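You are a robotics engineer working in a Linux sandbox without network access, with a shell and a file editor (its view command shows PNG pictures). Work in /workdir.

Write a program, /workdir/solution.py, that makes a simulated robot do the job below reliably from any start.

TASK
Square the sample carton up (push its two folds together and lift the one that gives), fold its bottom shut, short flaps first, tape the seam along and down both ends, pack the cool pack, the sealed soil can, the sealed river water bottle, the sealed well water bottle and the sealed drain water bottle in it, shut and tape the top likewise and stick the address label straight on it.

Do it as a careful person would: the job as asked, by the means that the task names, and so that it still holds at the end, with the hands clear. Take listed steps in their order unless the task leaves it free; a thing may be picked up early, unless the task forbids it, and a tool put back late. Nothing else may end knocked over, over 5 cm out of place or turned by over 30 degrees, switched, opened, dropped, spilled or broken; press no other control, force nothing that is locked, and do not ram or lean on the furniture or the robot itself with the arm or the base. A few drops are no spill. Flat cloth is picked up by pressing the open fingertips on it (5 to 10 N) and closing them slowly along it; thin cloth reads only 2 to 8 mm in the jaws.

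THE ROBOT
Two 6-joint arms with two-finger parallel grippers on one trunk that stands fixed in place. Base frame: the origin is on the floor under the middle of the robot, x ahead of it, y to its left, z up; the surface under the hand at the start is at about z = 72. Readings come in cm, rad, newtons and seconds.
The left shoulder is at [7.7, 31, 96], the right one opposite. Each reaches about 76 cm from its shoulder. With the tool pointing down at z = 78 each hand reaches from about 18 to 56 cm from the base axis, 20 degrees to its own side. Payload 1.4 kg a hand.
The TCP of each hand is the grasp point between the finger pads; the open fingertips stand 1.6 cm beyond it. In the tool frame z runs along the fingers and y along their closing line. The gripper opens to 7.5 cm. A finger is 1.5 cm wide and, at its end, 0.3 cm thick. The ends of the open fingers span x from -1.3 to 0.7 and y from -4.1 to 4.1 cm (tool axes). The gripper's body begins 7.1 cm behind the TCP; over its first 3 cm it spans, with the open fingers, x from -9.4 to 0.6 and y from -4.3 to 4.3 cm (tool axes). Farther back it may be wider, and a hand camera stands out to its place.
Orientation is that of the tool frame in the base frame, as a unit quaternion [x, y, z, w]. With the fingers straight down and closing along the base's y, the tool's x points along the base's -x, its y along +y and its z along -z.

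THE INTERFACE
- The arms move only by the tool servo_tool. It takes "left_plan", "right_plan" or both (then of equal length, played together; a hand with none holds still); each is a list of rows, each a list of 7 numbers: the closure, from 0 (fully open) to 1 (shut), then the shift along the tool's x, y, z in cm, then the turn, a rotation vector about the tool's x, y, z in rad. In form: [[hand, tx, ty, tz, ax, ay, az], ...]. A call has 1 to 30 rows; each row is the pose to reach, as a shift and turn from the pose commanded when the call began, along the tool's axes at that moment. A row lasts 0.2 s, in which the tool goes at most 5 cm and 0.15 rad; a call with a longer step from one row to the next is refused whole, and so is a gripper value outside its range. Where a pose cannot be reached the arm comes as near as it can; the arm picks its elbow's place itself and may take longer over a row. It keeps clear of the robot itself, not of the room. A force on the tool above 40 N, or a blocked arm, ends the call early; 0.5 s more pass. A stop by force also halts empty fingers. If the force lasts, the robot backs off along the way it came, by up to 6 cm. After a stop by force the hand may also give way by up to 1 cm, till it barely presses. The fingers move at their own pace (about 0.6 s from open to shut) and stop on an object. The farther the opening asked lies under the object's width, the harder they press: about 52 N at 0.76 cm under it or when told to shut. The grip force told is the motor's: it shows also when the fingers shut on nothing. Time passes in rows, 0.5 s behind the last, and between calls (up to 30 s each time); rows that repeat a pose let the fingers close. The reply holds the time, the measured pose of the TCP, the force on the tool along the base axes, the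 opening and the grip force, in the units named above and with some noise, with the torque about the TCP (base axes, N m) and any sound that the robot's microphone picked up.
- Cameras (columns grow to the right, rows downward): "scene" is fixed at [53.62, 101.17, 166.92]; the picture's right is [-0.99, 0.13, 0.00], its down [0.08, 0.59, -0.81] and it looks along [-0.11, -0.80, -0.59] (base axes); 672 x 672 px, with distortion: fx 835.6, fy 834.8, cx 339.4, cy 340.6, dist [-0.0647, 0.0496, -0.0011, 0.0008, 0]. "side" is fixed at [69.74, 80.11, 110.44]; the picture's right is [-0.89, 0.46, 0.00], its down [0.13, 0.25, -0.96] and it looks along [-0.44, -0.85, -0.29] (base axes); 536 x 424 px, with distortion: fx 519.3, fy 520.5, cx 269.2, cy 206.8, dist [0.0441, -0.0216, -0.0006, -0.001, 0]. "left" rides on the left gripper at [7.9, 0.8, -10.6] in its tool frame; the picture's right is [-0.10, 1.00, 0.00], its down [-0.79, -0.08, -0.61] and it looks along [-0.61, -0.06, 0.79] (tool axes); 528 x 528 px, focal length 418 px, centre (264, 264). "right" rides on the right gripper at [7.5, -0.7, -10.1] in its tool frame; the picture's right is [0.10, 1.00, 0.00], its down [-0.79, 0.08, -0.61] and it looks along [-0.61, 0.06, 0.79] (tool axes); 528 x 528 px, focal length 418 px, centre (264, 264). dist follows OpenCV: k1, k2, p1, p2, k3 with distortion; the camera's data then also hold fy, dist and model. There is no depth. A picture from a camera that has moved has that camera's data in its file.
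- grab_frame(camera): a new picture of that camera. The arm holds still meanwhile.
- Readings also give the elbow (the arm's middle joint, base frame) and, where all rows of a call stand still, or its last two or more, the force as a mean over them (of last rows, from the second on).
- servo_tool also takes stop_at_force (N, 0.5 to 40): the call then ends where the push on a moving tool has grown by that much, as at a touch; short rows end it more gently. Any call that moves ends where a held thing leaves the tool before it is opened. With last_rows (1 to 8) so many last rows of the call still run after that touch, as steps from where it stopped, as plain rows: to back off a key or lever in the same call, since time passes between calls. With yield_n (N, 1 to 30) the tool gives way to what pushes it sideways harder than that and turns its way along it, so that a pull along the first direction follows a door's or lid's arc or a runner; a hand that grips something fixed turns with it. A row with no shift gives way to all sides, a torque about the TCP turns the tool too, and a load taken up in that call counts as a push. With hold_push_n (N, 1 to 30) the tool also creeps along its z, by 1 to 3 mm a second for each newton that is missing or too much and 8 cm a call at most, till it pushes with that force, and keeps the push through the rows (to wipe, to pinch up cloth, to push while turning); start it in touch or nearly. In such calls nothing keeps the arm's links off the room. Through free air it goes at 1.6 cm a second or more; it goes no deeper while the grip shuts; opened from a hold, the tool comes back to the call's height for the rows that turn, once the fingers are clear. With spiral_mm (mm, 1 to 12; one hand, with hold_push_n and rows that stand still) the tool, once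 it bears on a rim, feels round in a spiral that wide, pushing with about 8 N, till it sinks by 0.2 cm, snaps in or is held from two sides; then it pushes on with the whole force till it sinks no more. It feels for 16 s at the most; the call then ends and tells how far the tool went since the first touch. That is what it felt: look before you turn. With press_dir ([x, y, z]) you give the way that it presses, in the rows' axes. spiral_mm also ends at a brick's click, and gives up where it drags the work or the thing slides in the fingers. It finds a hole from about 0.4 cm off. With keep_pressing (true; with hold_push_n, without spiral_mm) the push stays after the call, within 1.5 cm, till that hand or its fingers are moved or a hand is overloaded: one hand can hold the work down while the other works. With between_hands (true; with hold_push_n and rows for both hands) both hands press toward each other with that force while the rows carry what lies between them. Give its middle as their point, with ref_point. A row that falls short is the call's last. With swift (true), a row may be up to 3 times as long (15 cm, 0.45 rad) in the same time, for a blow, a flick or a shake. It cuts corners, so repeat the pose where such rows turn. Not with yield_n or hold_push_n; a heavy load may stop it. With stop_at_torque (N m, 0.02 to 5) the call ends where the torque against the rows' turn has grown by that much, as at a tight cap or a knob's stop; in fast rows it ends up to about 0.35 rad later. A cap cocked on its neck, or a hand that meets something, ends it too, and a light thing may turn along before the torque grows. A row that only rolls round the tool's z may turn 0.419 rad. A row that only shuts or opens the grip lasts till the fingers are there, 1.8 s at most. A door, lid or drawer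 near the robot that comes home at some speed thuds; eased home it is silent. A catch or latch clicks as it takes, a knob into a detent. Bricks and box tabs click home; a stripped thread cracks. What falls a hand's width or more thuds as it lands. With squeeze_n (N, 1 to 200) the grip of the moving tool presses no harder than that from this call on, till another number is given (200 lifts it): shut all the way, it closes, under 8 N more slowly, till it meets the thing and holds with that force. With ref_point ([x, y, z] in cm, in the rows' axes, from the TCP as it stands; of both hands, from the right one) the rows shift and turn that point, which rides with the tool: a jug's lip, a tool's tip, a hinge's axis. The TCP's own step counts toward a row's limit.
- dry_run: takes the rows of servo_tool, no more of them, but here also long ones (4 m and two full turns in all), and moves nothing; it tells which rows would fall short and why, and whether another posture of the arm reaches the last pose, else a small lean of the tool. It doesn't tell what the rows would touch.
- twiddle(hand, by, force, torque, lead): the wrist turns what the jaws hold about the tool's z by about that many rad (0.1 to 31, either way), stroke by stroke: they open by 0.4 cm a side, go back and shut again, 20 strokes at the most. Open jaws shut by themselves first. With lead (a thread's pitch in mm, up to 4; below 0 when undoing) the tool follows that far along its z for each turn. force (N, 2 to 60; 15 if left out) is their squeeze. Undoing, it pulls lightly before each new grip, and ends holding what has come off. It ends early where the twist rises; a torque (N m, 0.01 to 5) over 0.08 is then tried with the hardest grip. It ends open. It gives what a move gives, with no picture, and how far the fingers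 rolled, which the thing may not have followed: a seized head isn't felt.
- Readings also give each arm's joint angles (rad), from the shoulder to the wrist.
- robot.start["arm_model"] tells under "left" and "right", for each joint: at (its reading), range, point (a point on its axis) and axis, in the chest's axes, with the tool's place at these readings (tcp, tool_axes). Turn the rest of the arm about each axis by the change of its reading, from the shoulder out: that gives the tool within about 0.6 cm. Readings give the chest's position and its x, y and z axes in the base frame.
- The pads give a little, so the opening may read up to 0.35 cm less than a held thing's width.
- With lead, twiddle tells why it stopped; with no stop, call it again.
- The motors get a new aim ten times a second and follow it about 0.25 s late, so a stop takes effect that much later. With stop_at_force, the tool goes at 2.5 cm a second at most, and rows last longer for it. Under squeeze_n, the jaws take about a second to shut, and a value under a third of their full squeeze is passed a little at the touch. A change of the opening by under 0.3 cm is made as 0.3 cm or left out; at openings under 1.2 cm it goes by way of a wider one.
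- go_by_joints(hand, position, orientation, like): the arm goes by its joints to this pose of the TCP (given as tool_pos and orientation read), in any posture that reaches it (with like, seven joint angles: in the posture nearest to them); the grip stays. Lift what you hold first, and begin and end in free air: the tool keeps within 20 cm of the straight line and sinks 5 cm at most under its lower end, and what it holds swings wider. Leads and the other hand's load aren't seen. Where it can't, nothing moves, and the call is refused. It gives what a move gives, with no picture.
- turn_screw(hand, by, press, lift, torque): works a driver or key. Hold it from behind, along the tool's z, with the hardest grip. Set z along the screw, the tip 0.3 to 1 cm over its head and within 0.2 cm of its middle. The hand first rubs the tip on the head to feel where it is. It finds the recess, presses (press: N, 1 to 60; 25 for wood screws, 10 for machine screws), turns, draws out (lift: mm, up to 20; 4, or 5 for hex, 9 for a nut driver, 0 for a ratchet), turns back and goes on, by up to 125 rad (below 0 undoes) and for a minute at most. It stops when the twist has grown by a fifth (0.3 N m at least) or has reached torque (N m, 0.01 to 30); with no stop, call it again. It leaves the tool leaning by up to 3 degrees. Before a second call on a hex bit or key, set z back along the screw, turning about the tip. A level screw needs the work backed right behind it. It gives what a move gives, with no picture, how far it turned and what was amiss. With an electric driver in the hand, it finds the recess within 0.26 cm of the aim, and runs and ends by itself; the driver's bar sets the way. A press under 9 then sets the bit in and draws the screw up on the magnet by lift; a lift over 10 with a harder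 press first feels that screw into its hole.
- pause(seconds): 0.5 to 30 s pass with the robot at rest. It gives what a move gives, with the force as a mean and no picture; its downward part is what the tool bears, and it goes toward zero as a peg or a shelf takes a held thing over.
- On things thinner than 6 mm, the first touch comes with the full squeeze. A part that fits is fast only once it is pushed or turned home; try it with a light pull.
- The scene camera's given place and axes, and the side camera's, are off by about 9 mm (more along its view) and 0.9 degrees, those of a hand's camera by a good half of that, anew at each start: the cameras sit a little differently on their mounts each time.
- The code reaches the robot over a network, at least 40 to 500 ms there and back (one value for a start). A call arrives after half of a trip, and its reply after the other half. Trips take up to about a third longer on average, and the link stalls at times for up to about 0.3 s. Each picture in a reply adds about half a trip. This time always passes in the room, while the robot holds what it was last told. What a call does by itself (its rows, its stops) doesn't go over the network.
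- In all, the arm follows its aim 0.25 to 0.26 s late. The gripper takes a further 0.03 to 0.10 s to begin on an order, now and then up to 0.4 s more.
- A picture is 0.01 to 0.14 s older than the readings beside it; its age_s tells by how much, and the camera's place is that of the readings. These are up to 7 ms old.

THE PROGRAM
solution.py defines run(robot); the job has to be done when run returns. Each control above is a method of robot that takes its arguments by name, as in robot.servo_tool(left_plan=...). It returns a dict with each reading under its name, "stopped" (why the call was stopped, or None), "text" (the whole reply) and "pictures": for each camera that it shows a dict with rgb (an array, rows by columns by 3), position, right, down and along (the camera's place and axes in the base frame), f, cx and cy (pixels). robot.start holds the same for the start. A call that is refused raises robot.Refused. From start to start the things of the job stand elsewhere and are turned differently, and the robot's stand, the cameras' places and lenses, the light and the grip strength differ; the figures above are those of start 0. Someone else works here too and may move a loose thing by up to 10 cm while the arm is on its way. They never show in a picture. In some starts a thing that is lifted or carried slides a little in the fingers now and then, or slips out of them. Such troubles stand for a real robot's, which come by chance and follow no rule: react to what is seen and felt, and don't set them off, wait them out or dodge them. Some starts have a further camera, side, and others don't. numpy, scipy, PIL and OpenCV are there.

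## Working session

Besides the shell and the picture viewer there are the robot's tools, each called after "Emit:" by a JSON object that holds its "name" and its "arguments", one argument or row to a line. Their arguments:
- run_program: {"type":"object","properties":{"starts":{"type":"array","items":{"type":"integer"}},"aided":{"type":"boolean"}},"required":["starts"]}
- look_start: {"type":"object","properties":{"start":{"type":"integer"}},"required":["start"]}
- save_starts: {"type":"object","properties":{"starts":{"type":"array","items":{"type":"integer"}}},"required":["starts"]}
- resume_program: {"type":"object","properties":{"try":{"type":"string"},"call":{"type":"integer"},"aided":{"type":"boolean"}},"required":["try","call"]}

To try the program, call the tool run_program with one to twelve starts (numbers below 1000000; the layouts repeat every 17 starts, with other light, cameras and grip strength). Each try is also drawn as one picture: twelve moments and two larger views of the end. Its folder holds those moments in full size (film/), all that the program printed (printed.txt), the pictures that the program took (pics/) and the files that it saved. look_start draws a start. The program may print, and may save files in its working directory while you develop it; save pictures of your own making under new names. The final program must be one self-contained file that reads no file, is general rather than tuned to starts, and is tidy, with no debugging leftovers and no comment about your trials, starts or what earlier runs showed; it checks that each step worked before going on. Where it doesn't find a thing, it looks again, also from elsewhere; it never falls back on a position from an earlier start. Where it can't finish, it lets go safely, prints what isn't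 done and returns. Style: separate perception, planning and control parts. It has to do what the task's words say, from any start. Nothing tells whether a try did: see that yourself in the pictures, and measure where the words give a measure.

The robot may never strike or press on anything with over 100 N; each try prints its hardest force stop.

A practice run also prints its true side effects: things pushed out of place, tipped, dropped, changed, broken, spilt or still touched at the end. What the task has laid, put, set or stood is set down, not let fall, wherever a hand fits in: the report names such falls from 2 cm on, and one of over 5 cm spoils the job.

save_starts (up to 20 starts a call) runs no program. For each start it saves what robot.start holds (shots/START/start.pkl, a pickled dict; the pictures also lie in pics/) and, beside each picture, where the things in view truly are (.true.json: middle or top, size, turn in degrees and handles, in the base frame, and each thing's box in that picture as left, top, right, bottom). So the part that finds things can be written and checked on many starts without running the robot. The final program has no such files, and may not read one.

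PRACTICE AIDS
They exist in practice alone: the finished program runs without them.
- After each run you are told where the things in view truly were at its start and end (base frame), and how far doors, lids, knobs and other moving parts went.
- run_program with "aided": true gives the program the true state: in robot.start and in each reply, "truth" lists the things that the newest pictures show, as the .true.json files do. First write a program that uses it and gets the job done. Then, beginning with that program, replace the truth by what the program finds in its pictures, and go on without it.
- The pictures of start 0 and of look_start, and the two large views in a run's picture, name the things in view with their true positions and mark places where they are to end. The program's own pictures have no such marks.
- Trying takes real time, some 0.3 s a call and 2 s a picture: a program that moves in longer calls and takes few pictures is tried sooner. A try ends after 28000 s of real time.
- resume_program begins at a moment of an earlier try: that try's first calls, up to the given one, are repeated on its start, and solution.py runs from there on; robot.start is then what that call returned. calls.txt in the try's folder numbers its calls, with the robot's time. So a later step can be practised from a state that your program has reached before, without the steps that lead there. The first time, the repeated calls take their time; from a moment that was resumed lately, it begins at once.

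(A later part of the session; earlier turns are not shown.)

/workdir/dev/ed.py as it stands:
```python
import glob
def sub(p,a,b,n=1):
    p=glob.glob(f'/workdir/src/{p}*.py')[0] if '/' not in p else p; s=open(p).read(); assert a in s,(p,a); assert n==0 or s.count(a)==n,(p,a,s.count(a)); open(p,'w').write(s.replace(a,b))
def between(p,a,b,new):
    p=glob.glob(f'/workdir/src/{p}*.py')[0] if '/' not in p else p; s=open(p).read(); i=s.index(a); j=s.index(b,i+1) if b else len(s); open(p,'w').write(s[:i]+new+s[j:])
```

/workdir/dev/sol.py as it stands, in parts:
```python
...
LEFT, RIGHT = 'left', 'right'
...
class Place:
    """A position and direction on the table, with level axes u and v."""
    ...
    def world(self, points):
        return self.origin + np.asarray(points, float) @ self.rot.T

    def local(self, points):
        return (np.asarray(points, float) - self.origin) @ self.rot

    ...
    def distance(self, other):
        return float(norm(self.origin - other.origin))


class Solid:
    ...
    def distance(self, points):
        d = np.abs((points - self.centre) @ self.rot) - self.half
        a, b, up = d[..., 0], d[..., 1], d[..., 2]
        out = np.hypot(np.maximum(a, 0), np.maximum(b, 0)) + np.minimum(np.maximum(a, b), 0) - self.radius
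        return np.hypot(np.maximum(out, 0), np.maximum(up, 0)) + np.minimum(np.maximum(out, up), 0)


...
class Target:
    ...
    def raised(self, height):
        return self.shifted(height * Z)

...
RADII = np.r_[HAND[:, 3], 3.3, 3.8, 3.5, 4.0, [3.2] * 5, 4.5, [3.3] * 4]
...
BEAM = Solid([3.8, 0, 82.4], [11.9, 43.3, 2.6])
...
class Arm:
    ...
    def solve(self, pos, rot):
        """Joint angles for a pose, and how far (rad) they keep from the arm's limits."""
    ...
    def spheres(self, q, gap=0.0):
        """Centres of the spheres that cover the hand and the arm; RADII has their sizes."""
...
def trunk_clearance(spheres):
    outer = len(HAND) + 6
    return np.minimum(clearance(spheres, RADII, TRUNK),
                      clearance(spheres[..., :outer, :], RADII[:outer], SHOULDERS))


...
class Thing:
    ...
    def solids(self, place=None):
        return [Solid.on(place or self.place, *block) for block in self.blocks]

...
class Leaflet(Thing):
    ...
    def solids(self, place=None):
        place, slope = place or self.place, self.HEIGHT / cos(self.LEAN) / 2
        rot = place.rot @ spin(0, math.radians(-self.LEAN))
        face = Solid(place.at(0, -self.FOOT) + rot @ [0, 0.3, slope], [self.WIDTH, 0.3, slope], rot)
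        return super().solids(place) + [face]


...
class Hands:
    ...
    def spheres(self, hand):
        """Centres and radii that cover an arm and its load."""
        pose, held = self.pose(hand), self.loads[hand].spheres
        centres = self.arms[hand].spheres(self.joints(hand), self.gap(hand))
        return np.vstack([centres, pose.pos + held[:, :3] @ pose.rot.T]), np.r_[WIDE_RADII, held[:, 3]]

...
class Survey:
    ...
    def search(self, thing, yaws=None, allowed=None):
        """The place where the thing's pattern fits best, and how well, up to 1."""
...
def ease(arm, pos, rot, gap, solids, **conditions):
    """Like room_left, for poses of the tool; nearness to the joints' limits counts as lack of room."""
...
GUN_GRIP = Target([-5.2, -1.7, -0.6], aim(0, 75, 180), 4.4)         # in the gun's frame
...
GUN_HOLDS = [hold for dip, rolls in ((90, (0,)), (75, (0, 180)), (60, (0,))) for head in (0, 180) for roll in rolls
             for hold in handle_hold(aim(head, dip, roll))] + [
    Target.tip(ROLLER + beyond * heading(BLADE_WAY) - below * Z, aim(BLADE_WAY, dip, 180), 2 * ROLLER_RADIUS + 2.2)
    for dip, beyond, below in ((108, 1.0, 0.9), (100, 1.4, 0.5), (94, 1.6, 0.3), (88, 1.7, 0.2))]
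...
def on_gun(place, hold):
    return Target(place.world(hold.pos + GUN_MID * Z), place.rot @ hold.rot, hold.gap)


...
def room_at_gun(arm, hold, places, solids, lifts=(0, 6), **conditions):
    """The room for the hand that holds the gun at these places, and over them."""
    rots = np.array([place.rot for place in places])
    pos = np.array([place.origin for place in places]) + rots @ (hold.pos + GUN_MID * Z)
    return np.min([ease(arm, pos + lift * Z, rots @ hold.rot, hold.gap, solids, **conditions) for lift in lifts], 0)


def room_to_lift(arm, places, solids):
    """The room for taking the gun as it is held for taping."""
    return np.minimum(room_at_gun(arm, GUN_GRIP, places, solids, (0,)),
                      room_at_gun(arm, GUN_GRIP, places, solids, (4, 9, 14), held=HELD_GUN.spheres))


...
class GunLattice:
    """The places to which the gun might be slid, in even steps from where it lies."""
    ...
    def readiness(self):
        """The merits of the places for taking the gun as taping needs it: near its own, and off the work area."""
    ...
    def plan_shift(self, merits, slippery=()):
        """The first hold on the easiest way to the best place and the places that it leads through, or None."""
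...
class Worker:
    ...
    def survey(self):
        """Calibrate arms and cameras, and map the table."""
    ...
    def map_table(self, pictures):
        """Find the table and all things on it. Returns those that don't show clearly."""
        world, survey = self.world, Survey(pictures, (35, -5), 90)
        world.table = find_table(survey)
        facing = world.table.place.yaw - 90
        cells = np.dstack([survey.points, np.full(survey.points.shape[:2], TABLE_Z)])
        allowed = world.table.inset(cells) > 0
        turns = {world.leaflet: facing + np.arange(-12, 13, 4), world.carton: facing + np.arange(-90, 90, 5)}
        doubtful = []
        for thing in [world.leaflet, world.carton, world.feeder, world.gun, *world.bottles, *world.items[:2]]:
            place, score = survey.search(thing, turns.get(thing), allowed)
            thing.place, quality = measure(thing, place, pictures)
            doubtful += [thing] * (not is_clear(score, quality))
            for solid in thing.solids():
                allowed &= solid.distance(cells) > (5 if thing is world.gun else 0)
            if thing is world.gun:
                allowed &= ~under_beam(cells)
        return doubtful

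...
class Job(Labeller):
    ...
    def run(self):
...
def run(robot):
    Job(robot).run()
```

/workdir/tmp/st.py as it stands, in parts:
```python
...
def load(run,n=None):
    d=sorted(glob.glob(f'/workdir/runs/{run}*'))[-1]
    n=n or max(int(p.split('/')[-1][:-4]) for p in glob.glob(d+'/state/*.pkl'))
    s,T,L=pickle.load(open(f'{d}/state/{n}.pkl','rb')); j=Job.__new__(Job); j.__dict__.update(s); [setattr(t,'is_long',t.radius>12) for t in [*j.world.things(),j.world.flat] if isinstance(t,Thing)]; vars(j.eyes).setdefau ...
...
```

```bash
cd /workdir/dev; python3 - <<'EOF'
from ed import *
sub('j_',"""        doubtful = []
        for thing in [world.leaflet, world.carton, world.feeder, world.gun, *world.bottles, *world.items[:2]]:
            place, score = survey.search(thing, turns.get(thing), allowed)
""","""        at_back, doubtful = world.table.place.local(cells)[..., 0] > 0, []
        for thing in [world.leaflet, world.carton, world.feeder, world.gun, *world.bottles, *world.items[:2]]:
            place, score = survey.search(thing, turns.get(thing), allowed & (at_back | (thing is not world.leaflet)))
""")
EOF
cd /workdir; sed -n '/checkpoint 43/,$p' runs/143_start112/log.txt | cut -c1-200 | head -90; cat runs/143_start112/printed.txt | tail -12 | cut -c1-250
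```

```text
== checkpoint 43 1 find everything on the table  cpu=14 t=116
#45 look_at:2536 R 21,-38,89 e0.2,0.0,-0.1 a0 g7.5 
   find tape gun [ 11.8 -36.3 319.4] err [ 0.1  0.3 -5.6] [0.61, 0.59]
#47 grasp_gun:3165 R 20,-46,82 e0.1,0.4,0.1 a4 g4.6 
#48 grasp_gun:3165 R 19,-48,81 e0.0,-0.0,0.1 a0 g4.6 
#51 descend:809 R 20,-48,76 e0.1,-0.0,-0.1 a0 g4.6 
#52 descend:811 R 20,-48,75 e0.1,0.1,0.1 a0 g4.6 
#53 grasp_gun:3169 R 20,-48,75 e0.2,-0.0,0.1 a0 g2.4 
#54 shift_gun:3183 R 8,-53,75 e0.1,-0.2,0.4 a1 g2.3 
#55 shift_gun:3183 R 3,-51,75 e0.1,-0.4,0.4 a1 g2.3 
#56 shift_gun:3184 R 3,-51,75 e0.1,-0.4,0.4 a1 g2.3 
#57 release_gun:3176 R 3,-51,75 e0.0,0.5,-0.3 a1 g4.6 
#58 release_gun:3177 R 3,-51,82 e-0.1,0.3,-0.2 a1 g4.6 
#60 look_at:2536 R 9,-48,92 e0.1,0.0,-0.1 a0 g7.5 
   find tape gun [ 16.5 -46.6 217.2] err [-0.2 -0.1  1.2] [0.76, 0.62]
#63 grasp_gun:3165 R 19,-42,79 e-0.1,-1.2,1.0 a8 g4.4 STOP the arm cannot go there
Setback while trying to make room: the arm cannot go there
#65 let_go:3585 L 36,51,111 e-0.3,0.2,0.2 a1 g7.5 | R 19,-42,79 e0.3,-0.7,0.9 a5 g4.4 
#66 withdraw:2497 R 19,-42,79 e0.2,-0.7,0.8 a5 g6.0 
#67 withdraw:2505 R 20,-42,84 e0.2,-0.9,0.9 a5 g6.0 
#68 withdraw:2505 R 20,-42,90 e0.1,-0.8,0.7 a6 g6.0 
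#69 withdraw:2497 L 36,51,111 e-0.2,0.2,0.3 a1 g7.5 
#70 park:2480 R 37,-51,111 e-1.5,-2.8,1.1 a6 g6.0 
#71 anchor right [ 0.3 -0.3 -0.1] None 
#73 look_at:2536 L 15,5,101 e-0.3,0.0,0.0 a0 g7.5 
   box  [  32.3    1.9 -127.8    2.9    0.     0.4   -2.3   -0.8] err [-0.4  0.6  1.2  0.9  0.   0.4 -2.3 -0.8] 0.89
#76 look_at:2536 L 17,-1,102 e0.1,-0.0,-0.2 a0 g7.5 
   find carton [  32.1    1.6 -128.2] err [-0.6  0.3  0.8] [1.13, 0.87]
#79 look_at:2536 R 9,-46,93 e-0.5,-0.1,0.0 a0 g7.5 
   find tape gun [ 16.5 -46.7 217.5] err [-0.2 -0.2  1.5] [0.77, 0.57]
#81 park:2480 L 37,51,111 e-0.2,0.1,-0.2 a1 g7.5 
#83 grasp_gun:3165 R 20,-42,79 e0.3,-2.3,2.5 a9 g4.4 STOP the arm cannot go there
Setback while trying to make room: the arm cannot go there
#85 let_go:3585 L 37,51,111 e-0.2,0.2,-0.1 a1 g7.5 | R 20,-44,82 e-0.4,-0.3,-0.0 a1 g4.4 
#86 withdraw:2497 R 20,-44,82 e-0.3,-0.4,0.1 a1 g6.0 
#87 withdraw:2505 R 20,-44,86 e0.1,-0.6,0.9 a2 g6.0 
#88 withdraw:2505 R 20,-44,92 e-0.0,-0.6,0.7 a2 g6.0 
#89 withdraw:2497 L 37,51,111 e-0.2,0.2,-0.0 a1 g7.5 
#90 park:2480 R 37,-51,111 e-0.5,-1.1,1.1 a3 g6.0 
#91 anchor right [-0.1 -0.6  0.5] None 
#93 look_at:2536 L 27,17,100 e-0.2,-0.1,0.1 a0 g7.5 
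   box  [  31.7    1.4 -127.4   -0.2    0.     0.     0.5   -0.7] err [-1.   0.1  1.6 -2.2  0.   0.   0.5 -0.7] 0.73
#96 look_at:2536 L 19,17,95 e0.0,-0.0,-0.0 a0 g7.5 
   find carton [  31.9    2.  -129.5] err [-0.8  0.7 -0.5] [1.02, 0.91]
#99 look_at:2536 R 10,-48,92 e-0.2,0.1,-0.0 a0 g7.5 
   find tape gun [ 16.5 -46.6 217.4] err [-0.2 -0.1  1.4] [0.77, 0.56]
#101 park:2480 L 37,51,111 e-0.1,-0.1,-0.3 a1 g7.5 
#103 grasp_gun:3165 R 19,-42,79 e1.5,-2.3,2.1 a9 g4.4 STOP the arm cannot go there
Setback while trying to make room: the arm cannot go there
#105 let_go:3585 L 37,51,111 e-0.1,0.0,-0.2 a1 g7.5 | R 21,-44,81 e-0.1,-0.4,0.4 a2 g4.4 
#106 withdraw:2497 R 21,-44,81 e-0.1,-0.4,0.4 a2 g6.0 
#107 withdraw:2505 R 21,-44,85 e0.3,-1.1,0.7 a2 g6.0 
#108 withdraw:2497 L 37,51,111 e-0.1,0.0,-0.1 a1 g7.5 
#109 park:2480 R 37,-51,111 e-1.0,-1.2,1.7 a3 g6.0 
#110 anchor right [-0.3  0.1  0.9] None 
#112 look_at:2536 L 16,8,101 e-0.2,0.0,-0.1 a0 g7.5 
   box  [  32.2    2.  -128.     3.    -0.    -0.    -2.7   -0.1] err [-0.5  0.7  1.   1.  -0.  -0.  -2.7 -0.1] 0.92
#115 look_at:2536 L 18,2,101 e-0.0,0.0,-0.1 a0 g7.5 
   find carton [  32.3    1.7 -128.4] err [-0.4  0.4  0.6] [1.12, 0.91]
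#118 look_at:2536 R 14,-50,92 e-0.2,-0.2,0.4 a1 g7.5 
   find tape gun [ 16.3 -46.6 217.9] err [-0.4 -0.1  1.9] [0.63, 0.51]
#120 park:2480 L 37,51,111 e0.1,0.3,0.3 a1 g7.5 
#122 grasp_gun:3165 R 19,-42,79 e0.8,-2.7,1.8 a10 g4.4 STOP the arm cannot go there
Setback while trying to make room: the arm cannot go there
   off
== checkpoint 122 1 make room FAILED cpu=22 t=305
#124 let_go:3585 L 37,51,111 e0.1,0.3,0.3 a1 g7.5 | R 20,-44,80 e-0.1,-1.4,0.6 a4 g4.4 
#125 withdraw:2497 R 20,-44,80 e-0.0,-1.4,0.7 a4 g6.0 
#126 withdraw:2505 R 21,-43,85 e0.2,-1.6,1.2 a6 g6.0 
#127 withdraw:2505 R 21,-43,91 e0.1,-1.5,1.3 a6 g6.0 
#128 withdraw:2497 L 37,51,111 e0.1,0.3,0.4 a1 g7.5 
#129 park:2480 R 37,-51,111 e-1.6,-3.0,1.5 a6 g6.0 
#130 anchor right [ 0.3 -0.3 -0.1] None 
#132 look_at:2536 R 10,-46,94 e0.2,0.1,0.3 a0 g7.5 
   find tape gun [ 16.4 -46.6 217.3] err [-0.3 -0.1  1.3] [0.77, 0.62]
#134 grasp_gun:3165 R 5,-51,82 e0.0,0.1,-0.1 a1 g4.6 
#135 grasp_gun:3165 R 4,-51,81 e-0.0,0.1,-0.1 a0 g4.6 
#138 descend:809 R 3,-51,76 e-0.3,0.1,0.1 a1 g4.6 
#139 descend:811 R 3,-51,75 e-0.2,0.2,-0.1 a1 g4.6 
#140 grasp_gun:3169 R 3,-51,75 e-0.2,0.2,-0.2 a1 g2.4 
#141 shift_gun:3183 R 17,-50,75 e0.1,-0.2,-0.2 a1 g2.4 
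#142 shift_gun:3183 R 20,-47,75 e0.3,-0.0,-0.1 a1 g2.4 
#143 release_gun:3176 R 20,-47,75 e0.2,0.1,-0.1 a0 g4.6 
#144 release_gun:3177 R 20,-47,82 e0.1,0.3,-0.1 a1 g4.6 
#146 look_at:2536 R 18,-38,89 e-0.0,0.0,-0.2 a0 g7.5 
   find tape gun [ 14.3 -34.4 311.6] err [ 0.1 -0.  -1.4] [0.77, 0.58]
#149 let_go:3585 L 37,51,111 e0.2,0.4,0.4 a1 g7.5 | R 18,-38,89 e-0.0,0.0,-0.2 a0 g7.5 
#150 withdraw:2497 R 18,-38,89 e-0.0,0.0,-0.2 a0 g7.5 
#151 withdraw:2497 L 37,51,111 e0.2,0.4,0.4 a1 g7.5 
#152 park:2480 R 37,-51,111 e-0.0,0.2,-0.0 a0 g7.5 
```

```bash
cd /workdir; cat src/e_planning.py; cat src/b_robot.py
```

```text
# =====================================================================================================
# Planning
# =====================================================================================================

PARKED = np.array([-0.6, 0.0, 1.35, 1.1, 1.57, 0.0])
RANDOM = np.random.default_rng(1)
PAST_TIP = np.flatnonzero(FROM_TIP > 2.4)                           # spheres that must never touch the work
TAPER = np.clip(FROM_TIP / 10, 0.3, 1)[PAST_TIP]                    # near the tips less room will do
JOINT_SWEEP = np.array([45, 45, 38, 24, 18, 10.0])                  # cm that the hand goes for one rad


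class World:
    """Everything on the table, as last seen."""

    def __init__(self):
        self.table = self.gun_home = None
        self.label_waiting = True
        self.leaflet, self.feeder, self.gun, self.flat = Leaflet(), make_feeder(), make_gun(), make_flat_carton()
        self.carton = self.flat                 # a Box, once it is open
        self.bottles = [Bottle(f'{water} water bottle', colour)
                        for water, colour in (('river', BLUE), ('well', GREEN), ('drain', RED))]
        self.items, self.packed = [make_cool_pack(), make_can()] + self.bottles, []

    def things(self):
        return [self.leaflet, self.feeder, self.gun, self.carton] + self.items

    def loose(self):
        """The things that somebody might move, and that are still needed."""
        return [self.gun] + [self.feeder] * self.label_waiting + self.items

    def in_box(self, item):
        box = self.carton
        return (box is not self.flat and not box.on_flaps and not box.lying
                and np.all(np.abs(box.place.local(item.place.origin)[:2]) < (HALF_LENGTH - 1, HALF_WIDTH - 1)))

    def fixtures(self):
        """The obstacles that have to stay where they are."""
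        return self.solids(self.carton, *self.items)

    def solids(self, *without):
        """All obstacles but these things. Until the leaflet is found, all space at its height is one."""
        if self.leaflet.place is None:
            return [Solid([60, 0, TABLE_Z], [200, 200, Leaflet.HEIGHT + 1])]
        return self.table.surroundings() + [solid for thing in self.things() if thing.place is not None
                                            and thing not in without for solid in thing.solids()]


def room_left(arm, q, gap, solids, other=None, held=(), work=()):
    """How much room (cm) an arm has in these postures; only the fingertips may touch the table.

    `other` holds the other arm's spheres, `held` those of a load in the tool frame; `work` is a bar to the arm alone.
    """
    spheres = arm.spheres(q, gap)
    room = [trunk_clearance(spheres) - 1.5, clearance(spheres, RADII, solids),
            clearance(spheres[..., len(HAND):, :], RADII[len(HAND):], work) + 2,
            ((spheres[..., PAST_TIP, 2] - RADII[PAST_TIP] - TABLE_Z) / TAPER).min(-1)]
    if other is not None:
        room.append(separation(spheres, WIDE_RADII, *other))
    if len(held):
        pos, rot = arm.pose(q)
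        load = pos[..., None, :] + held[:, :3] @ np.swapaxes(rot, -1, -2)
        links = slice(len(HAND) + 4, None)
        room += [clearance(load, held[:, 3], [*solids, *TRUNK, *SHOULDERS]),
                 (load[..., 2] - held[:, 3] - TABLE_Z).min(-1),
                 separation(load, held[:, 3], spheres[..., links, :], RADII[links])]
        if other is not None:
            room.append(separation(load, held[:, 3], *other))
    return np.min(room, 0)


def room_at_work(pos, rot, gap, work):
    """How much room a hand has at solids that only its fingertips may touch."""
    own = PAST_TIP < len(HAND)
    spheres, radii = hand_spheres(pos, rot, gap)[..., PAST_TIP[own], :], RADII[PAST_TIP[own]]
    return np.min([((solid.distance(spheres) - radii) / TAPER[own]).min(-1) for solid in work], 0)


def ease(arm, pos, rot, gap, solids, **conditions):
    """Like room_left, for poses of the tool; nearness to the joints' limits counts as lack of room."""
    q, leeway = arm.solve(pos, rot)
    room, gap = np.array(20 * leeway), np.broadcast_to(gap, leeway.shape).ravel()
    able = np.flatnonzero(room > -1.5)
    for batch in np.array_split(able, 1 + len(able) // 800) if len(able) else ():
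        room.flat[batch] = np.minimum(room.flat[batch],
                                      room_left(arm, q.reshape(-1, 6)[batch], gap[batch], solids, **conditions))
    return room


def plan_route(arm, start, goal, room, wanted=3.0):
    """Postures from start to goal between which `room` (a function of postures) stays ample."""
    ends = np.array([start, goal])
    end_room = np.minimum(room(ends), wanted) - 0.4

    def slack(q):
        away = (np.abs(q[..., None, :] - ends) * JOINT_SWEEP).max(-1)
        outward = arm.chain(q)[0][..., 4, :] - arm.base
        radial = (outward * heading(np.degrees(arm.sign * q[..., 0]))).sum(-1)
        return np.minimum(room(q) - np.minimum(wanted, (end_room + 0.1 * away).min(-1)), radial - 5)

    def free(a, b):
        line = np.linspace(a, b, 3 + int(norm((b - a) * JOINT_SWEEP) / 1.5))
        return slack(line[::6]).min() > 0 and slack(line).min() > 0

    if free(start, goal):
        return [start, goal]
    nodes = [ends]
    for pos, rot in zip(*arm.pose(ends)):
        shifts = grid((0, 4, 9, 16), (0, 4, 9, 16))[1:] @ [Z, -rot[:, 2]]
        q, leeway = arm.solve(pos + shifts, rot)
        nodes.append(q[leeway > 0.02])
    for spread in (0.15, 0.3, 0.6):
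        nodes.append(start + RANDOM.uniform(-0.2, 1.2, (90, 1)) * (goal - start) + RANDOM.normal(0, spread, (90, 6))
                     - spread * np.array([0, 0.8, 0.3, 0, 0, 0]))
    nodes = np.vstack(nodes)
    nodes = nodes[((slack(nodes) > 0) & (arm.leeway(nodes) > 0.05)) | (np.arange(len(nodes)) < 2)]
    cost, checked = norm((nodes[:, None] - nodes) * JOINT_SWEEP) + 6, set()
    cost[0, 1] = cost[1, 0] = np.inf
    for _ in range(700):
        before = dijkstra(cost, indices=1, return_predecessors=True)[1]
        if before[0] < 0:
            break
        route = [0]
        while route[-1] != 1:
            route.append(before[route[-1]])
        for a, b in zip(route, route[1:]):
            if (a, b) not in checked and not free(nodes[a], nodes[b]):
                cost[a, b] = cost[b, a] = np.inf
                break
            checked.add((a, b))
        else:
            return list(nodes[route])
    if wanted > 1.6:
        return plan_route(arm, start, goal, room, wanted / 2)
    raise Setback('no free way for the arm')


# ---- views

def in_sight(eyes, points, solids):
    """Whether no solid stands between each eye (n, 3) and each point (m, 3)."""
    shares = np.linspace(0.05, 0.9, 18)[:, None]
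    lines = eyes[:, None, None] + shares * (points[:, None] - eyes[:, None, None])
    return clearance(lines, 0.0, [*solids, *TRUNK, *SHOULDERS]) > 0.6


def image_points(arm, mount, q, points):
    """Where points (m, 3) fall in a hand's camera: x / z, y / z and z, for each posture."""
    pos, rot = arm.pose(q)
    seen = (points - (pos + rot @ mount[0])[:, None]) @ (rot @ mount[1])
    return np.concatenate([seen[..., :2] / np.maximum(seen[..., 2:], 1), seen[..., 2:]], -1)


def sample_views(arm, mount, points, distances, solids, other, count=3000, lowest=35):
    """Free postures whose camera looks at one of the points, and which of the points each one sees."""
    rise = np.degrees(np.arcsin(RANDOM.uniform(sin(lowest), 1, count)))
    axes = aim(RANDOM.uniform(0, 360, count), rise, RANDOM.uniform(0, 360, count))
    eye = RANDOM.choice(points, count) - RANDOM.uniform(*distances, (count, 1)) * axes[..., 2]
    rot = axes @ spin(0, -0.22) @ mount[1].T
    pos = eye - rot @ mount[0]
    free = ease(arm, pos, rot, FULL_GAP, solids, other=other) > 3.5
    q = arm.solve(pos[free], rot[free])[0]
    x, y, depth = np.moveaxis(image_points(arm, mount, q, points), -1, 0)
    framed = (depth > 10) & (np.abs(x) < 0.54) & (y > -0.54) & (y < np.where(np.abs(x) < 0.17, 0.2, -0.15))
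    return q, framed, eye[free]


def calibration_views(arm, mount, landmarks, solids, other, count):
    """Postures whose views of the landmarks tell the most about the joints' offsets."""
    q, seen, eyes = sample_views(arm, mount, landmarks, (22, 48), solids, other)
    seen &= in_sight(eyes, landmarks, solids)
    base = image_points(arm, mount, q, landmarks)
    changes = [image_points(arm, mount, q + step, landmarks) for step in np.diag(OFFSET_SPREAD)]
    changes += [image_points(arm, mount, q, landmarks + shift) for shift in (X, Y)]
    slopes = (np.stack(changes, -1) - base[..., None])[:, :, :2] * (300 * seen[..., None, None])
    news, known, chosen = np.einsum('nmia,nmib->nab', slopes, slopes), np.eye(8), []
    for _ in range(min(count, len(q))):
        best = np.trace(np.linalg.inv(known + news)[:, :6, :6] * np.outer(*[OFFSET_SPREAD * JOINT_SWEEP] * 2),
                        axis1=1, axis2=2).argmin()
        chosen.append(q[best])
        known, news[best] = known + news[best], 0
    return sorted(chosen, key=lambda posture: posture[5])


# =====================================================================================================
# Model of the robot
# =====================================================================================================

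JOINT_LOW = np.array([-2.583, -1.536, 0.035, -1.536, 0.035, -2.059])
JOINT_HIGH = np.array([3.019, 2.059, 2.86, 1.536, 3.107, 2.059])     # a fully folded elbow reads false forces
STIFFNESS = np.array([80, 80, 80, 10, 10, 10.0])                    # N m / rad
STICTION = np.radians([0.3, 0.55, 0.5, 0.35, 0.5, 0.45])            # how far a moving joint trails
FLEX = np.array([1, 1, 1, 3, 3, 3]) / 1000                          # rad / N m, unseen by the motors
PLAY = np.array([2.6, 2.6, 2.6, 2, 4.5, 4.5]) / 1000                # rad to either side, unseen too
UPPER_ARM, FOREARM, WRIST = 26.4, np.array([24.5, 0, 6.0]), 7.4
TCP = np.array([4.4, 0, 16.63])                                     # from the wrist, in tool axes
FULL_GAP = 7.5

# Spheres that cover the hand: x, y, z, radius. A finger's y counts from its pad.
FINGER = np.array([
    [0.1, 0.2, 1.15, 0.5], [-0.1, 0.3, 0.2, 0.75], [-1.4, 0.3, -0.3, 0.6], [-0.3, 0.5, -1.2, 1.0],
    [-2.4, 0.5, -1.4, 0.9], [-0.6, 0.9, -2.9, 1.4], [-3.0, 0.8, -3.0, 1.3], [-5.2, 0.8, -3.4, 1.1],
    [-7.3, 1.0, -4.4, 1.1], [-0.8, 1.4, -5.0, 1.7], [-3.5, 1.4, -5.0, 1.7], [-6.2, 1.4, -5.4, 1.6],
    [-8.4, 1.5, -5.2, 1.3], [-0.9, 2.0, -6.6, 1.7], [-8.0, 2.0, -6.4, 1.6]])
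PALM = np.array([[x, y, -7.6, 1.9] for x in (-1, -4.4, -7.8) for y in (-3, 0, 3)] + [
    [-8, 0, -10.3, 2], [-4.4, 0, -11, 3.1], [-4.4, 0, -14, 3.1], [-4.4, 0, -17, 3.3],
    [1, 0, -12.2, 0.9], [4.5, 0, -12.2, 0.9], [8.2, 0, -12, 1.9]])
HAND = np.vstack([FINGER, FINGER * [1, -1, 1, 1], PALM])
HAND_SIDE = np.r_[np.ones(len(FINGER)), -np.ones(len(FINGER)), np.zeros(len(PALM))]
RADII = np.r_[HAND[:, 3], 3.3, 3.8, 3.5, 4.0, [3.2] * 5, 4.5, [3.3] * 4]
WIDE_RADII = RADII + np.r_[np.zeros(len(HAND) + 3), [3.0] * 6, 5.0, np.zeros(4)]         # kept between the two arms
FROM_TIP = np.r_[norm(HAND[:, :3] - TIP), np.full(len(RADII) - len(HAND), 20.0)]

BEAM = Solid([3.8, 0, 82.4], [11.9, 43.3, 2.6])
TILTS = np.radians(grid(*[(-20, -14, -9, -5, -2, 0, 2, 5, 9, 14, 20)] * 3))
TRUNK = [BEAM, Solid.post(0, 0, 6.5, 0, 85), Solid.post(-3.5, 0, 2.5, 85, 170)]
SHOULDERS = [Solid.post(6, y, 4.5, 85, 99) for y in (30, -30)]


def hand_spheres(pos, rot, gap):
    local = HAND[:, :3] + np.asarray(gap, float)[..., None, None] / 2 * HAND_SIDE[:, None] * Y
    return pos[..., None, :] + local @ np.swapaxes(rot, -1, -2)


class Arm:
    """Kinematics of one arm. Methods take single postures or arrays of them."""

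    def __init__(self, side):
        self.sign = -1 if side == LEFT else 1
        self.base = np.array([6.0, -30.0 * self.sign, 96.0])
        self.offset = np.zeros(6)            # true joint angles less their readings

    def chain(self, q):
        """Points on the six joint axes, the axes, the forearm's axes and the tool's."""
        yaw = spin(2, self.sign * q[..., 0])
        shoulder = self.base + 2 * yaw[..., 0]
        elbow = shoulder + UPPER_ARM * (yaw @ spin(1, q[..., 1]))[..., 2]
        forearm = yaw @ spin(1, q[..., 1] + q[..., 2] - math.pi / 2)
        knuckle = elbow + forearm @ FOREARM
        link = forearm @ spin(1, q[..., 3])
        wrist = knuckle + WRIST * link[..., 0]
        tool = (link @ spin(2, self.sign * (math.pi / 2 - q[..., 4])) @ spin(0, self.sign * q[..., 5])
                @ spin(1, math.pi / 2))
        points = np.stack([self.base + 0 * wrist, shoulder, elbow, knuckle, wrist, wrist], -2)
        axes = np.stack([self.sign * yaw[..., 2], yaw[..., 1], yaw[..., 1], yaw[..., 1],
                         -self.sign * link[..., 2], self.sign * tool[..., 2]], -2)
        return points, axes, forearm, tool

    def pose(self, q):
        points, _, _, tool = self.chain(q)
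        return points[..., 5, :] + tool @ TCP, tool

    def solve(self, pos, rot):
        """Joint angles for a pose, and how far (rad) they keep from the arm's limits."""
        d = pos - rot @ TCP - self.base
        yaw = np.arctan2(d[..., 1], d[..., 0])
        out = heading(np.degrees(yaw))
        x, y, z = (np.broadcast_to(rot[..., i], d.shape) for i in range(3))
        sideways = np.arcsin(np.clip((z * np.cross(Z, out)).sum(-1), -1, 1))
        dip = np.arctan2(-z[..., 2], (z * out).sum(-1))
        radial = np.hypot(d[..., 0], d[..., 1]) - 2 - WRIST * np.cos(dip)
        rise = d[..., 2] + WRIST * np.sin(dip)
        span, length = np.hypot(radial, rise), norm(FOREARM)
        bend = np.arccos(np.clip((span ** 2 - UPPER_ARM ** 2 - length ** 2) / (2 * UPPER_ARM * length), -1, 1))
        lift = np.arctan2(radial, rise) - np.arctan2(length * np.sin(bend), UPPER_ARM + length * np.cos(bend))
        elbow = bend + math.atan2(FOREARM[2], FOREARM[0])
        up = out * np.sin(dip)[..., None] + Z * np.cos(dip)[..., None]
        roll = np.arctan2((y * up).sum(-1), -(x * up).sum(-1))
        pitch = wrap(dip - lift - elbow + math.pi / 2, 2 * math.pi)
        q = np.stack([self.sign * yaw, lift, elbow, pitch, math.pi / 2 - self.sign * sideways,
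                      self.sign * roll], -1)
        return q, np.minimum(self.leeway(q), np.minimum(UPPER_ARM + length - span, norm(d[..., :2]) - 6) / 10)

    def within_reach(self, target):
        """The target, tilted about its fingertips as little as it takes for the arm to get there."""
        if self.solve(target.pos, target.rot)[1] > 0:
            return target
        rots = from_rotvec(TILTS) @ target.rot
        leeway = self.solve(target.point() - rots @ TIP, rots)[1]
        return Target.tip(target.point(), rots[(10 * np.minimum(leeway, 0.02) - norm(TILTS)).argmax()], target.gap)

    def leeway(self, q):
        reading = q - self.offset
        return np.minimum(reading - JOINT_LOW, JOINT_HIGH - reading).min(-1)

    def torques(self, q, wrench):
        """Joint torques (N m) that exert a wrench at the TCP."""
        points, axes, _, tool = self.chain(q)
        lever = ((points[..., 5, :] + tool @ TCP)[..., None, :] - points) / 100
        return (axes * (np.cross(lever, wrench[..., None, :3]) + wrench[..., None, 3:])).sum(-1)

    def pressing(self, target):
        """The posture to ask for so that the soft arm exerts a target's wrench there."""
        q = self.solve(target.pos, target.rot)[0]
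        return q + self.torques(q, target.wrench) / STIFFNESS

    def weight_torques(self, q):
        """Joint torques (N m) that bear the arm's own weight."""
        points, axes, _, tool = self.chain(q)
        shoulder, elbow, knuckle, wrist = (points[..., i, :] for i in range(1, 5))
        links = ((12.0, (shoulder + elbow) / 2, 2), (8.5, (elbow + knuckle) / 2, 3),
                 (4.5, (knuckle + wrist) / 2, 4), (9.0, wrist + 5 * tool[..., 2], 6))
        return sum(weight * (axes * np.cross(centre[..., None, :] - points, Z / 100)).sum(-1)
                   * (np.arange(6) < bearers) for weight, centre, bearers in links)

    def bending(self, q, wrench, drag):
        """True joint angles less their readings, in this posture and under this wrench."""
        torques = self.weight_torques(q) + self.torques(q, wrench)
        return self.offset - FLEX * torques - PLAY * np.tanh(torques / 0.12 + drag * [3, 0, 0, 0, 0, 0])

    def spheres(self, q, gap=0.0):
        """Centres of the spheres that cover the hand and the arm; RADII has their sizes."""
        points, axes, forearm, tool = self.chain(q)
        shoulder, elbow, knuckle, wrist = (points[..., i, :] for i in range(1, 5))
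        up, crook = -self.sign * axes[..., 4, :], elbow + FOREARM[2] * forearm[..., 2]
        links = ([wrist + 3.5 * up, wrist + 6.5 * up, (wrist + knuckle) / 2 + 2 * up]
                 + [knuckle + (crook - knuckle) * t for t in np.arange(6) / 5]
                 + [elbow + (shoulder - elbow) * t for t in np.arange(5) / 5])
        return np.concatenate([hand_spheres(wrist + tool @ TCP, tool, gap), np.stack(links, -2)], -2)


def trunk_clearance(spheres):
    outer = len(HAND) + 6
    return np.minimum(clearance(spheres, RADII, TRUNK),
                      clearance(spheres[..., :outer, :], RADII[:outer], SHOULDERS))
```

```bash
cd /workdir; dev/show GUN_HOLDS GUN_GRIP on_gun HELD_GUN 2>/dev/null | head -60; cat > tmp/g1.py <<'EOF'
from st import *
j,T=load('143_start112',122); w=j.world; arm=j.arms[RIGHT]
print(w.gun.place.numbers, w.gun_home.numbers, j.slippery, [GUN_HOLDS.index(h) if h in GUN_HOLDS else None for h in j.slippery], arm.offset*57)
for i,hold in enumerate(GUN_HOLDS):
    r=[]
    for lift in (0,4,6.5):
        t=on_gun(w.gun.place,hold).raised(lift); q,l=arm.solve(t.pos,t.rot); sp=arm.spheres(q,t.gap); sp0=arm.spheres(q-arm.offset,t.gap)
        r.append((round(float(ease(arm,t.pos[None],t.rot[None],t.gap,w.solids(w.gun))[0]),1),round(float(trunk_clearance(sp)),1),round(float(trunk_clearance(sp0)),1),int((BEAM.distance(sp)-RADII).argmin())))
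    if r[0][0]>-3: print(i,hold.gap,t.pos,r)
EOF
cd tmp; python3 g1.py; grep -n "^63 \|^83 " ../runs/143_start112/calls.txt | cut -c1-300
```

```text
# f_motions.py
def on_gun(place, hold):
    return Target(place.world(hold.pos + GUN_MID * Z), place.rot @ hold.rot, hold.gap)
[ 16.3 -46.6 217.9] [ 11.8 -36.3 319.4] (<sol.Target object at 0x7fce6e0c4fa0>, <sol.Target object at 0x7fce6e0c5080>, <sol.Target object at 0x7fce6e0c4fa0>, <sol.Target object at 0x7fce6e0c4fa0>) [None, None, None, None] [ 0.6 -0.5 -0.8  0.8 -0.3 -3. ]
0 4.4 [ 24.8 -37.7  80.8] [(-2.9, -1.4, -1.8, 29), (-2.9, -1.4, -1.7, 29), (-1.8, -0.3, -0.6, 27)]
1 4.4 [ 19.3 -42.   80.8] [(-1.5, 0.0, -0.4, 13), (-1.5, 0.0, -0.3, 13), (-1.0, 0.5, 0.0, 9)]
3 4.4 [ 19.3 -42.   80.8] [(-0.1, 1.4, 0.9, 13), (-0.2, 1.3, 0.8, 9), (-0.2, 1.3, 0.8, 0)]
4 4.4 [ 19.3 -42.   80.8] [(-2.8, -1.3, -1.7, 13), (-2.8, -1.3, -1.7, 13), (-1.9, -0.4, -0.9, 9)]
7 4.6 [  3.4 -51.4  82.1] [(0.2, 1.7, 1.0, 29), (0.9, 2.4, 2.1, 28), (1.7, 3.2, 2.9, 24)]
8 4.6 [  3.6 -51.4  82.5] [(0.1, 1.6, 1.0, 29), (1.0, 2.5, 1.9, 28), (1.9, 3.4, 3.0, 24)]
9 4.6 [  3.6 -51.4  82.7] [(0.1, 1.6, 0.9, 29), (0.7, 2.2, 1.5, 29), (1.9, 3.4, 2.9, 25)]
10 4.6 [  3.5 -51.4  82.8] [(0.0, 1.5, 0.8, 29), (0.3, 1.8, 1.1, 29), (1.7, 3.2, 2.4, 27)]
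63:63 184.5 s servo_tool
83:83 225.3 s servo_tool
```

```bash
cd /workdir; cat tmp/m5.py; grep -n "GUN_HOLDS\|GUN_GRIP" src/f_motions.py; sed -n '/^def gun_hold/,/^def on_gun/p' src/f_motions.py; for r in runs/14[123]_start{78,95,112,80,97,114}; do [ -d $r ] && echo $r && grep "find tape gun" $r/log.txt | head -5; done
```

```text
from st import *
import re
# gun staging only, for all recent runs
for d in sorted(glob.glob('/workdir/runs/14[12]_*'))[int(sys.argv[1])::2]:
    n=int(re.search(r'checkpoint (\d+) 1 find everything on the table  cpu',open(d+'/log.txt').read())[1]); run=d.split('/')[-1]
    j,T=load(run,n); w=j.world; w.gun_home=w.gun.place; arm=j.arms[RIGHT]; legs=[]
    for shifts,least in enumerate((0.6, 0.3, 0, -0.3, -0.6)):
        r=room_to_lift(arm,[w.gun.place],w.solids(w.gun))[0]
        if r>least and (shifts or off_work([w.gun.place])>24): break
        L=GunLattice(w,arm); s=shifts<4 and L.plan_shift(L.readiness())
        if not s: legs.append('none'); break
        w.gun.place=s[1][-1]; legs.append(GUN_HOLDS.index(s[0]))
    old=re.search(r'^F .* gun (\[.*?\])',open(d+'/log.txt').read(),re.M)
    print(run,'L',int(run.split('start')[1])%17,w.gun_home.numbers,w.gun.place.numbers,legs,f'{r:.1f} off {off_work([w.gun.place])[0]:.0f}','was',old and old[1],flush=True)
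259:GUN_GRIP = Target([-5.2, -1.7, -0.6], aim(0, 75, 180), 4.4)         # in the gun's frame
265:    holds = [Target(GUN_GRIP.pos - back * X, rot, GUN_GRIP.gap) for back in range(9)]
271:GUN_HOLDS = [hold for dip, rolls in ((90, (0,)), (75, (0, 180)), (60, (0,))) for head in (0, 180) for roll in rolls
286:HELD_ROLLER = in_hand(GUN_GRIP, ROLLER)
287:HELD_GUN = Load(4.0, in_hand(GUN_GRIP, 2.5 * X), np.c_[in_hand(GUN_GRIP, GUN_SPHERES[:, :3]), GUN_SPHERES[:, 3]])
299:    target = Target.tip(box.place.at(u, 0, box.top + height), axes @ GUN_GRIP.rot, 0, HELD_ROLLER)
runs/141_start78
   find tape gun [ 11.5 -36.7 326.2] err [-0.2 -0.1  1.2] [0.66, 0.41]
   find tape gun [ 11.5 -36.7 326.2] err [-0.2 -0.1  1.2] [0.66, 0.41]
   find tape gun [ 11.5 -36.7 326.2] err [-0.2 -0.1  1.2] [0.66, 0.41]
   find tape gun [ 11.5 -36.7 326.2] err [-0.2 -0.1  1.2] [0.66, 0.41]
runs/142_start95
   find tape gun [ 11.7 -36.7 324.8] err [-0.  -0.1 -0.2] [0.62, 0.58]
   find tape gun [ 20.1 -41.3 410.5] err [0.  0.3 0.5] [0.84, 0.81]
   find tape gun [ 20.  -41.8 408.8] err [-0.   0.3  0.8] [0.76, 0.72]
   find tape gun [ 19.6 -42.7 408.9] err [-0.1  0.3  0.9] [0.64, 0.57]
   find tape gun [ 19.7 -42.7 408.9] err [-0.   0.3  0.9] [0.75, 0.64]
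runs/143_start112
   find tape gun [ 11.8 -36.3 319.4] err [ 0.1  0.3 -5.6] [0.61, 0.59]
   find tape gun [ 16.5 -46.6 217.2] err [-0.2 -0.1  1.2] [0.76, 0.62]
   find tape gun [ 16.5 -46.7 217.5] err [-0.2 -0.2  1.5] [0.77, 0.57]
   find tape gun [ 16.5 -46.6 217.4] err [-0.2 -0.1  1.4] [0.77, 0.56]
   find tape gun [ 16.3 -46.6 217.9] err [-0.4 -0.1  1.9] [0.63, 0.51]
runs/141_start80
   find tape gun [  9.9 -36.6 322.3] err [-1.8  0.  -2.7] [0.65, 0.93]
   find tape gun [ 19.8 -40.7 407.1] err [-2.2 -0.1 -0.9] [0.76, 0.78]
   find tape gun [ 19.9 -40.7 407.1] err [-2.1 -0.1 -0.9] [0.72, 0.67]
   find tape gun [ 19.9 -40.7 407.2] err [-2.1 -0.1 -0.8] [0.8, 0.8]
   find tape gun [ 20.1 -37.7 423.7] err [-2.2 -0.3 -1.3] [0.59, 0.66]
runs/142_start97
   find tape gun [ 10.5 -36.7 321.5] err [-1.2 -0.1 -3.5] [0.75, 0.67]
   find tape gun [ 21.  -41.  406.8] err [-1.6 -0.3 -1.2] [0.83, 0.82]
   find tape gun [ 20.5 -40.9 405.7] err [-2.1 -0.2 -2.3] [0.93, 0.58]
   find tape gun [ 20.8 -41.  406.8] err [-1.8 -0.3 -1.2] [0.53, 0.84]
   find tape gun [  4.3 -44.9 318.8] err [-1.7 -0.4 -2.2] [0.88, 0.47]
runs/143_start114
   find tape gun [ 10.3 -36.8 322.1] err [-1.4 -0.2 -2.9] [0.66, 0.98]
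   find tape gun [ 20.7 -41.6 409.2] err [-1.8 -0.2 -0.8] [0.92, 0.64]
   find tape gun [ 20.8 -41.7 408.8] err [-1.7 -0.3 -1.2] [0.73, 0.61]
   find tape gun [ 26.9 -35.  408.5] err [-1.8 -0.1 -1.5] [0.84, 0.4]
   find tape gun [ 22.8 -25.7 454.2] err [-1.7 -0.1 -0.8] [0.48, 0.4]
```

```bash
cd /workdir; sed -n 255,300p src/f_motions.py; cat > tmp/g2.py <<'EOF'
from st import *
def show(w,arm,slip=()):
    L=GunLattice(w,arm); m=L.readiness()
    ys=np.array([p.yaw for p in L.places])
    for lo in range(200,450,30):
        k=np.flatnonzero((ys>=lo)&(ys<lo+30)&np.isfinite(m))
        if len(k): b=k[m[k].argmax()]; print('  yaw',lo,len(k),L.places[b].numbers,round(m[b],2),room_to_lift(arm,[L.places[b]],L.solids))
    s=L.plan_shift(m,slip)
    print(' plan',s and (GUN_HOLDS.index(s[0]),s[1][-1].numbers,room_to_lift(arm,[s[1][-1]],L.solids), room_at_gun(arm,s[0],s[1],L.solids,(0,))))
    return s
j,T=load('143_start112',43); w=j.world; arm=j.arms[RIGHT]
for numbers in ([11.8,-36.3,319.4],[11.7,-36.6,325]):
    w.gun.place=Place(*numbers); w.gun_home=w.gun.place; print(numbers)
    s=show(w,arm)
    w.gun.place=s[1][-1]; show(w,arm)
EOF
cd tmp; python3 g2.py
```

```text
REACH_IN = Motion(RIGHT, reach_in)

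# Taping, from the right end to the left.

GUN_GRIP = Target([-5.2, -1.7, -0.6], aim(0, 75, 180), 4.4)         # in the gun's frame
HANDLE_WIDTH, BLADE_WAY = 2.2, 137


def handle_hold(rot):
    """A hold on the handle, as near to the roll as the fingers' heels allow; none if they don't."""
    holds = [Target(GUN_GRIP.pos - back * X, rot, GUN_GRIP.gap) for back in range(9)]
    roll = Solid.post(*ROLL[:2], 5.35, -GUN_MID, GUN_MID)
    return [hold for hold in holds if clearance(hand_spheres(hold.pos, rot, hold.gap), HAND[:, 3], [roll]) > 0.8][:1]


# Holds for sliding the gun on the table: by the handle, or by the roller with the blade between the fingers.
GUN_HOLDS = [hold for dip, rolls in ((90, (0,)), (75, (0, 180)), (60, (0,))) for head in (0, 180) for roll in rolls
             for hold in handle_hold(aim(head, dip, roll))] + [
    Target.tip(ROLLER + beyond * heading(BLADE_WAY) - below * Z, aim(BLADE_WAY, dip, 180), 2 * ROLLER_RADIUS + 2.2)
    for dip, beyond, below in ((108, 1.0, 0.9), (100, 1.4, 0.5), (94, 1.6, 0.3), (88, 1.7, 0.2))]
TAPE_DOWN = 4.7
START_LEAN, EDGE_LEAN, END_LEAN, CUT_LEAN = 10, 78, 54, 34
END_U = HALF_LENGTH + BOARD / 2
ROLLER_U = END_U + ROLLER_RADIUS
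HANDOVER_U = 3.5                         # from here on the tape holds the flaps


def in_hand(grip, points):
    return (points - grip.pos) @ grip.rot


HELD_ROLLER = in_hand(GUN_GRIP, ROLLER)
HELD_GUN = Load(4.0, in_hand(GUN_GRIP, 2.5 * X), np.c_[in_hand(GUN_GRIP, GUN_SPHERES[:, :3]), GUN_SPHERES[:, 3]])


def on_gun(place, hold):
    return Target(place.world(hold.pos + GUN_MID * Z), place.rot @ hold.rot, hold.gap)


def roller_at(box, u, height, force=ZERO, lean=None):
    """The hand when the roller's middle is here, over the seam; the handle leans the way it goes."""
    if lean is None:
        lean = np.interp(u, (-9, HANDOVER_U), (np.interp(height, (-TAPE_DOWN, -1), (END_LEAN, EDGE_LEAN)), START_LEAN))
    axes = box.place.rot @ np.array([sin(lean) * X - cos(lean) * Z, cos(lean) * X + sin(lean) * Z, -Y]).T
    target = Target.tip(box.place.at(u, 0, box.top + height), axes @ GUN_GRIP.rot, 0, HELD_ROLLER)
    return target.pushing(box.place.rot @ force, at=HELD_ROLLER)
[11.8, -36.3, 319.4]
  yaw 200 1 [ 16.3 -46.8 214.4] 3.25 [0.2]
  yaw 380 1 [ 20.8 -42.3 409.4] 2.14 [0.1]
  yaw 410 1 [ 20.8 -42.3 416.9] 2.6 [0.7]
 plan (9, array([ 16.3, -46.8, 214.4]), array([0.2]), array([ 0.1,  0.5,  0.6,  1.3,  1.7,  1.7,  2.2,  2. ,  1.8,  2.9,  3.4,  1.9,  1.9,  1.7, -0.9]))
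  yaw 200 4 [ 16.3 -48.3 206.9] 4.62 [1.]
 plan (3, array([ 16.3, -48.3, 206.9]), array([1.]), array([0.2, 1.1]))
[11.7, -36.6, 325]
  yaw 410 2 [ 20.7 -42.6 415. ] 2.97 [0.7]
 plan (9, array([ 20.7, -42.6, 415. ]), array([0.7]), array([0.2, 0.3, 1. , 1.5, 1.4, 2.1, 2.1, 1.6, 1.8, 2. , 2. , 2. , 2.1]))
  yaw 410 2 [ 20.7 -42.6 415. ] 2.97 [0.7]
 plan (8, array([ 20.7, -41.1, 422.5]), array([0.1]), array([2.5, 1.7]))
```

```bash
cd /workdir; cat > tmp/g3.py <<'EOF'
from st import *
import re
for d in sorted(glob.glob('/workdir/runs/14[123]_*')):
    log=open(d+'/log.txt').read(); run=d.split('/')[-1]
    ns=[int(x) for x in re.findall(r'checkpoint (\d+) (?:2 make room|7 tape the bottom|12 tape the top)  cpu',log)]
    out=[]
    for n in ns:
        j,T=load(run,n); w=j.world; arm=j.arms[RIGHT]
        r=[]
        for lift in (0,6.5):
            t=on_gun(w.gun.place,GUN_GRIP).raised(lift); q,l=arm.solve(t.pos,t.rot)
            r.append([float(trunk_clearance(arm.spheres(q,t.gap))),float(trunk_clearance(arm.spheres(q-arm.offset,t.gap)))])
        out.append(np.min(r,0).round(1).tolist())
    if out and min(min(o) for o in out)<4.5: print(run,int(run.split('start')[1])%17,w.gun.place.numbers,out)
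EOF
cd tmp; python3 g3.py
```

```text
141_start68 0 [  2.  -52.5 354.7] [[4.6, 4.6], [4.3, 4.3], [4.3, 4.3]]
141_start70 2 [ 11.  -52.7 353.1] [[4.0, 3.6], [4.0, 3.6], [3.6, 3.2]]
141_start71 3 [ -2.9 -51.3 354.7] [[2.3, 2.3], [4.0, 3.7], [3.6, 3.3]]
141_start73 5 [ -0.1 -51.8 356.1] [[3.9, 3.3], [3.9, 3.3], [3.7, 3.2]]
141_start76 8 [  3.2 -53.5 352. ] [[2.4, 1.7], [2.5, 1.7], [4.7, 4.2]]
141_start79 11 [ -5.3 -52.  343.4] [[4.2, 5.2], [4.0, 5.0]]
141_start80 12 [ 23.7 -26.3 463.9] [[-0.3, 0.8], [2.8, 4.1], [5.8, 7.1]]
141_start81 13 [  7.3 -51.2 356.8] [[3.1, 1.9], [3.3, 2.0], [3.0, 1.7]]
142_start101 16 [  3.6 -58.  325.2] [[2.4, 2.9], [2.5, 3.0], [2.7, 3.2]]
142_start86 1 [ -1.3 -51.3 348. ] [[3.0, 2.2], [3.3, 2.4], [2.2, 1.5]]
142_start88 3 [ -1.3 -51.2 351.3] [[3.1, 3.3], [3.0, 3.2], [2.6, 2.8]]
142_start89 4 [  5.3 -52.3 363.3] [[2.1, 1.7], [2.0, 1.6], [5.2, 4.8]]
142_start91 6 [ 20.  -49.5 376.9] [[4.3, 3.4], [4.4, 3.5], [4.3, 3.4]]
142_start92 7 [ 36.5 -39.1  24.4] [[3.6, 3.3], [6.1, 5.6], [4.9, 4.5]]
142_start95 10 [ 20.5 -42.9 414.5] [[1.9, 1.5], [2.3, 1.9], [2.7, 2.4]]
142_start96 11 [ -5.  -50.9 344.8] [[3.3, 3.6], [3.3, 3.6], [3.2, 3.5]]
142_start97 12 [ 20.5 -40.9 405.7] [[-0.3, 0.5]]
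143_start103 1 [ -1.1 -53.1 360.7] [[2.4, 1.6], [6.0, 5.2], [5.7, 4.9]]
143_start104 2 [  9.3 -53.4 356.4] [[2.1, 1.9], [2.0, 1.7], [5.1, 4.8]]
143_start107 5 [ -2.3 -51.3 354.7] [[3.0, 2.3], [3.6, 2.8], [3.4, 2.7]]
143_start109 7 [ 45.6 -36.5  39.9] [[5.1, 4.4], [11.8, 11.8]]
143_start110 8 [  4.  -51.6 352. ] [[3.7, 3.9], [2.9, 3.4], [2.7, 3.1]]
143_start114 12 [ 22.4 -36.3 611.4] [[0.9, 1.8], [1.9, 3.0]]
143_start115 13 [  7.2 -50.9 357. ] [[2.8, 1.5], [2.9, 1.6], [2.7, 1.5]]
```

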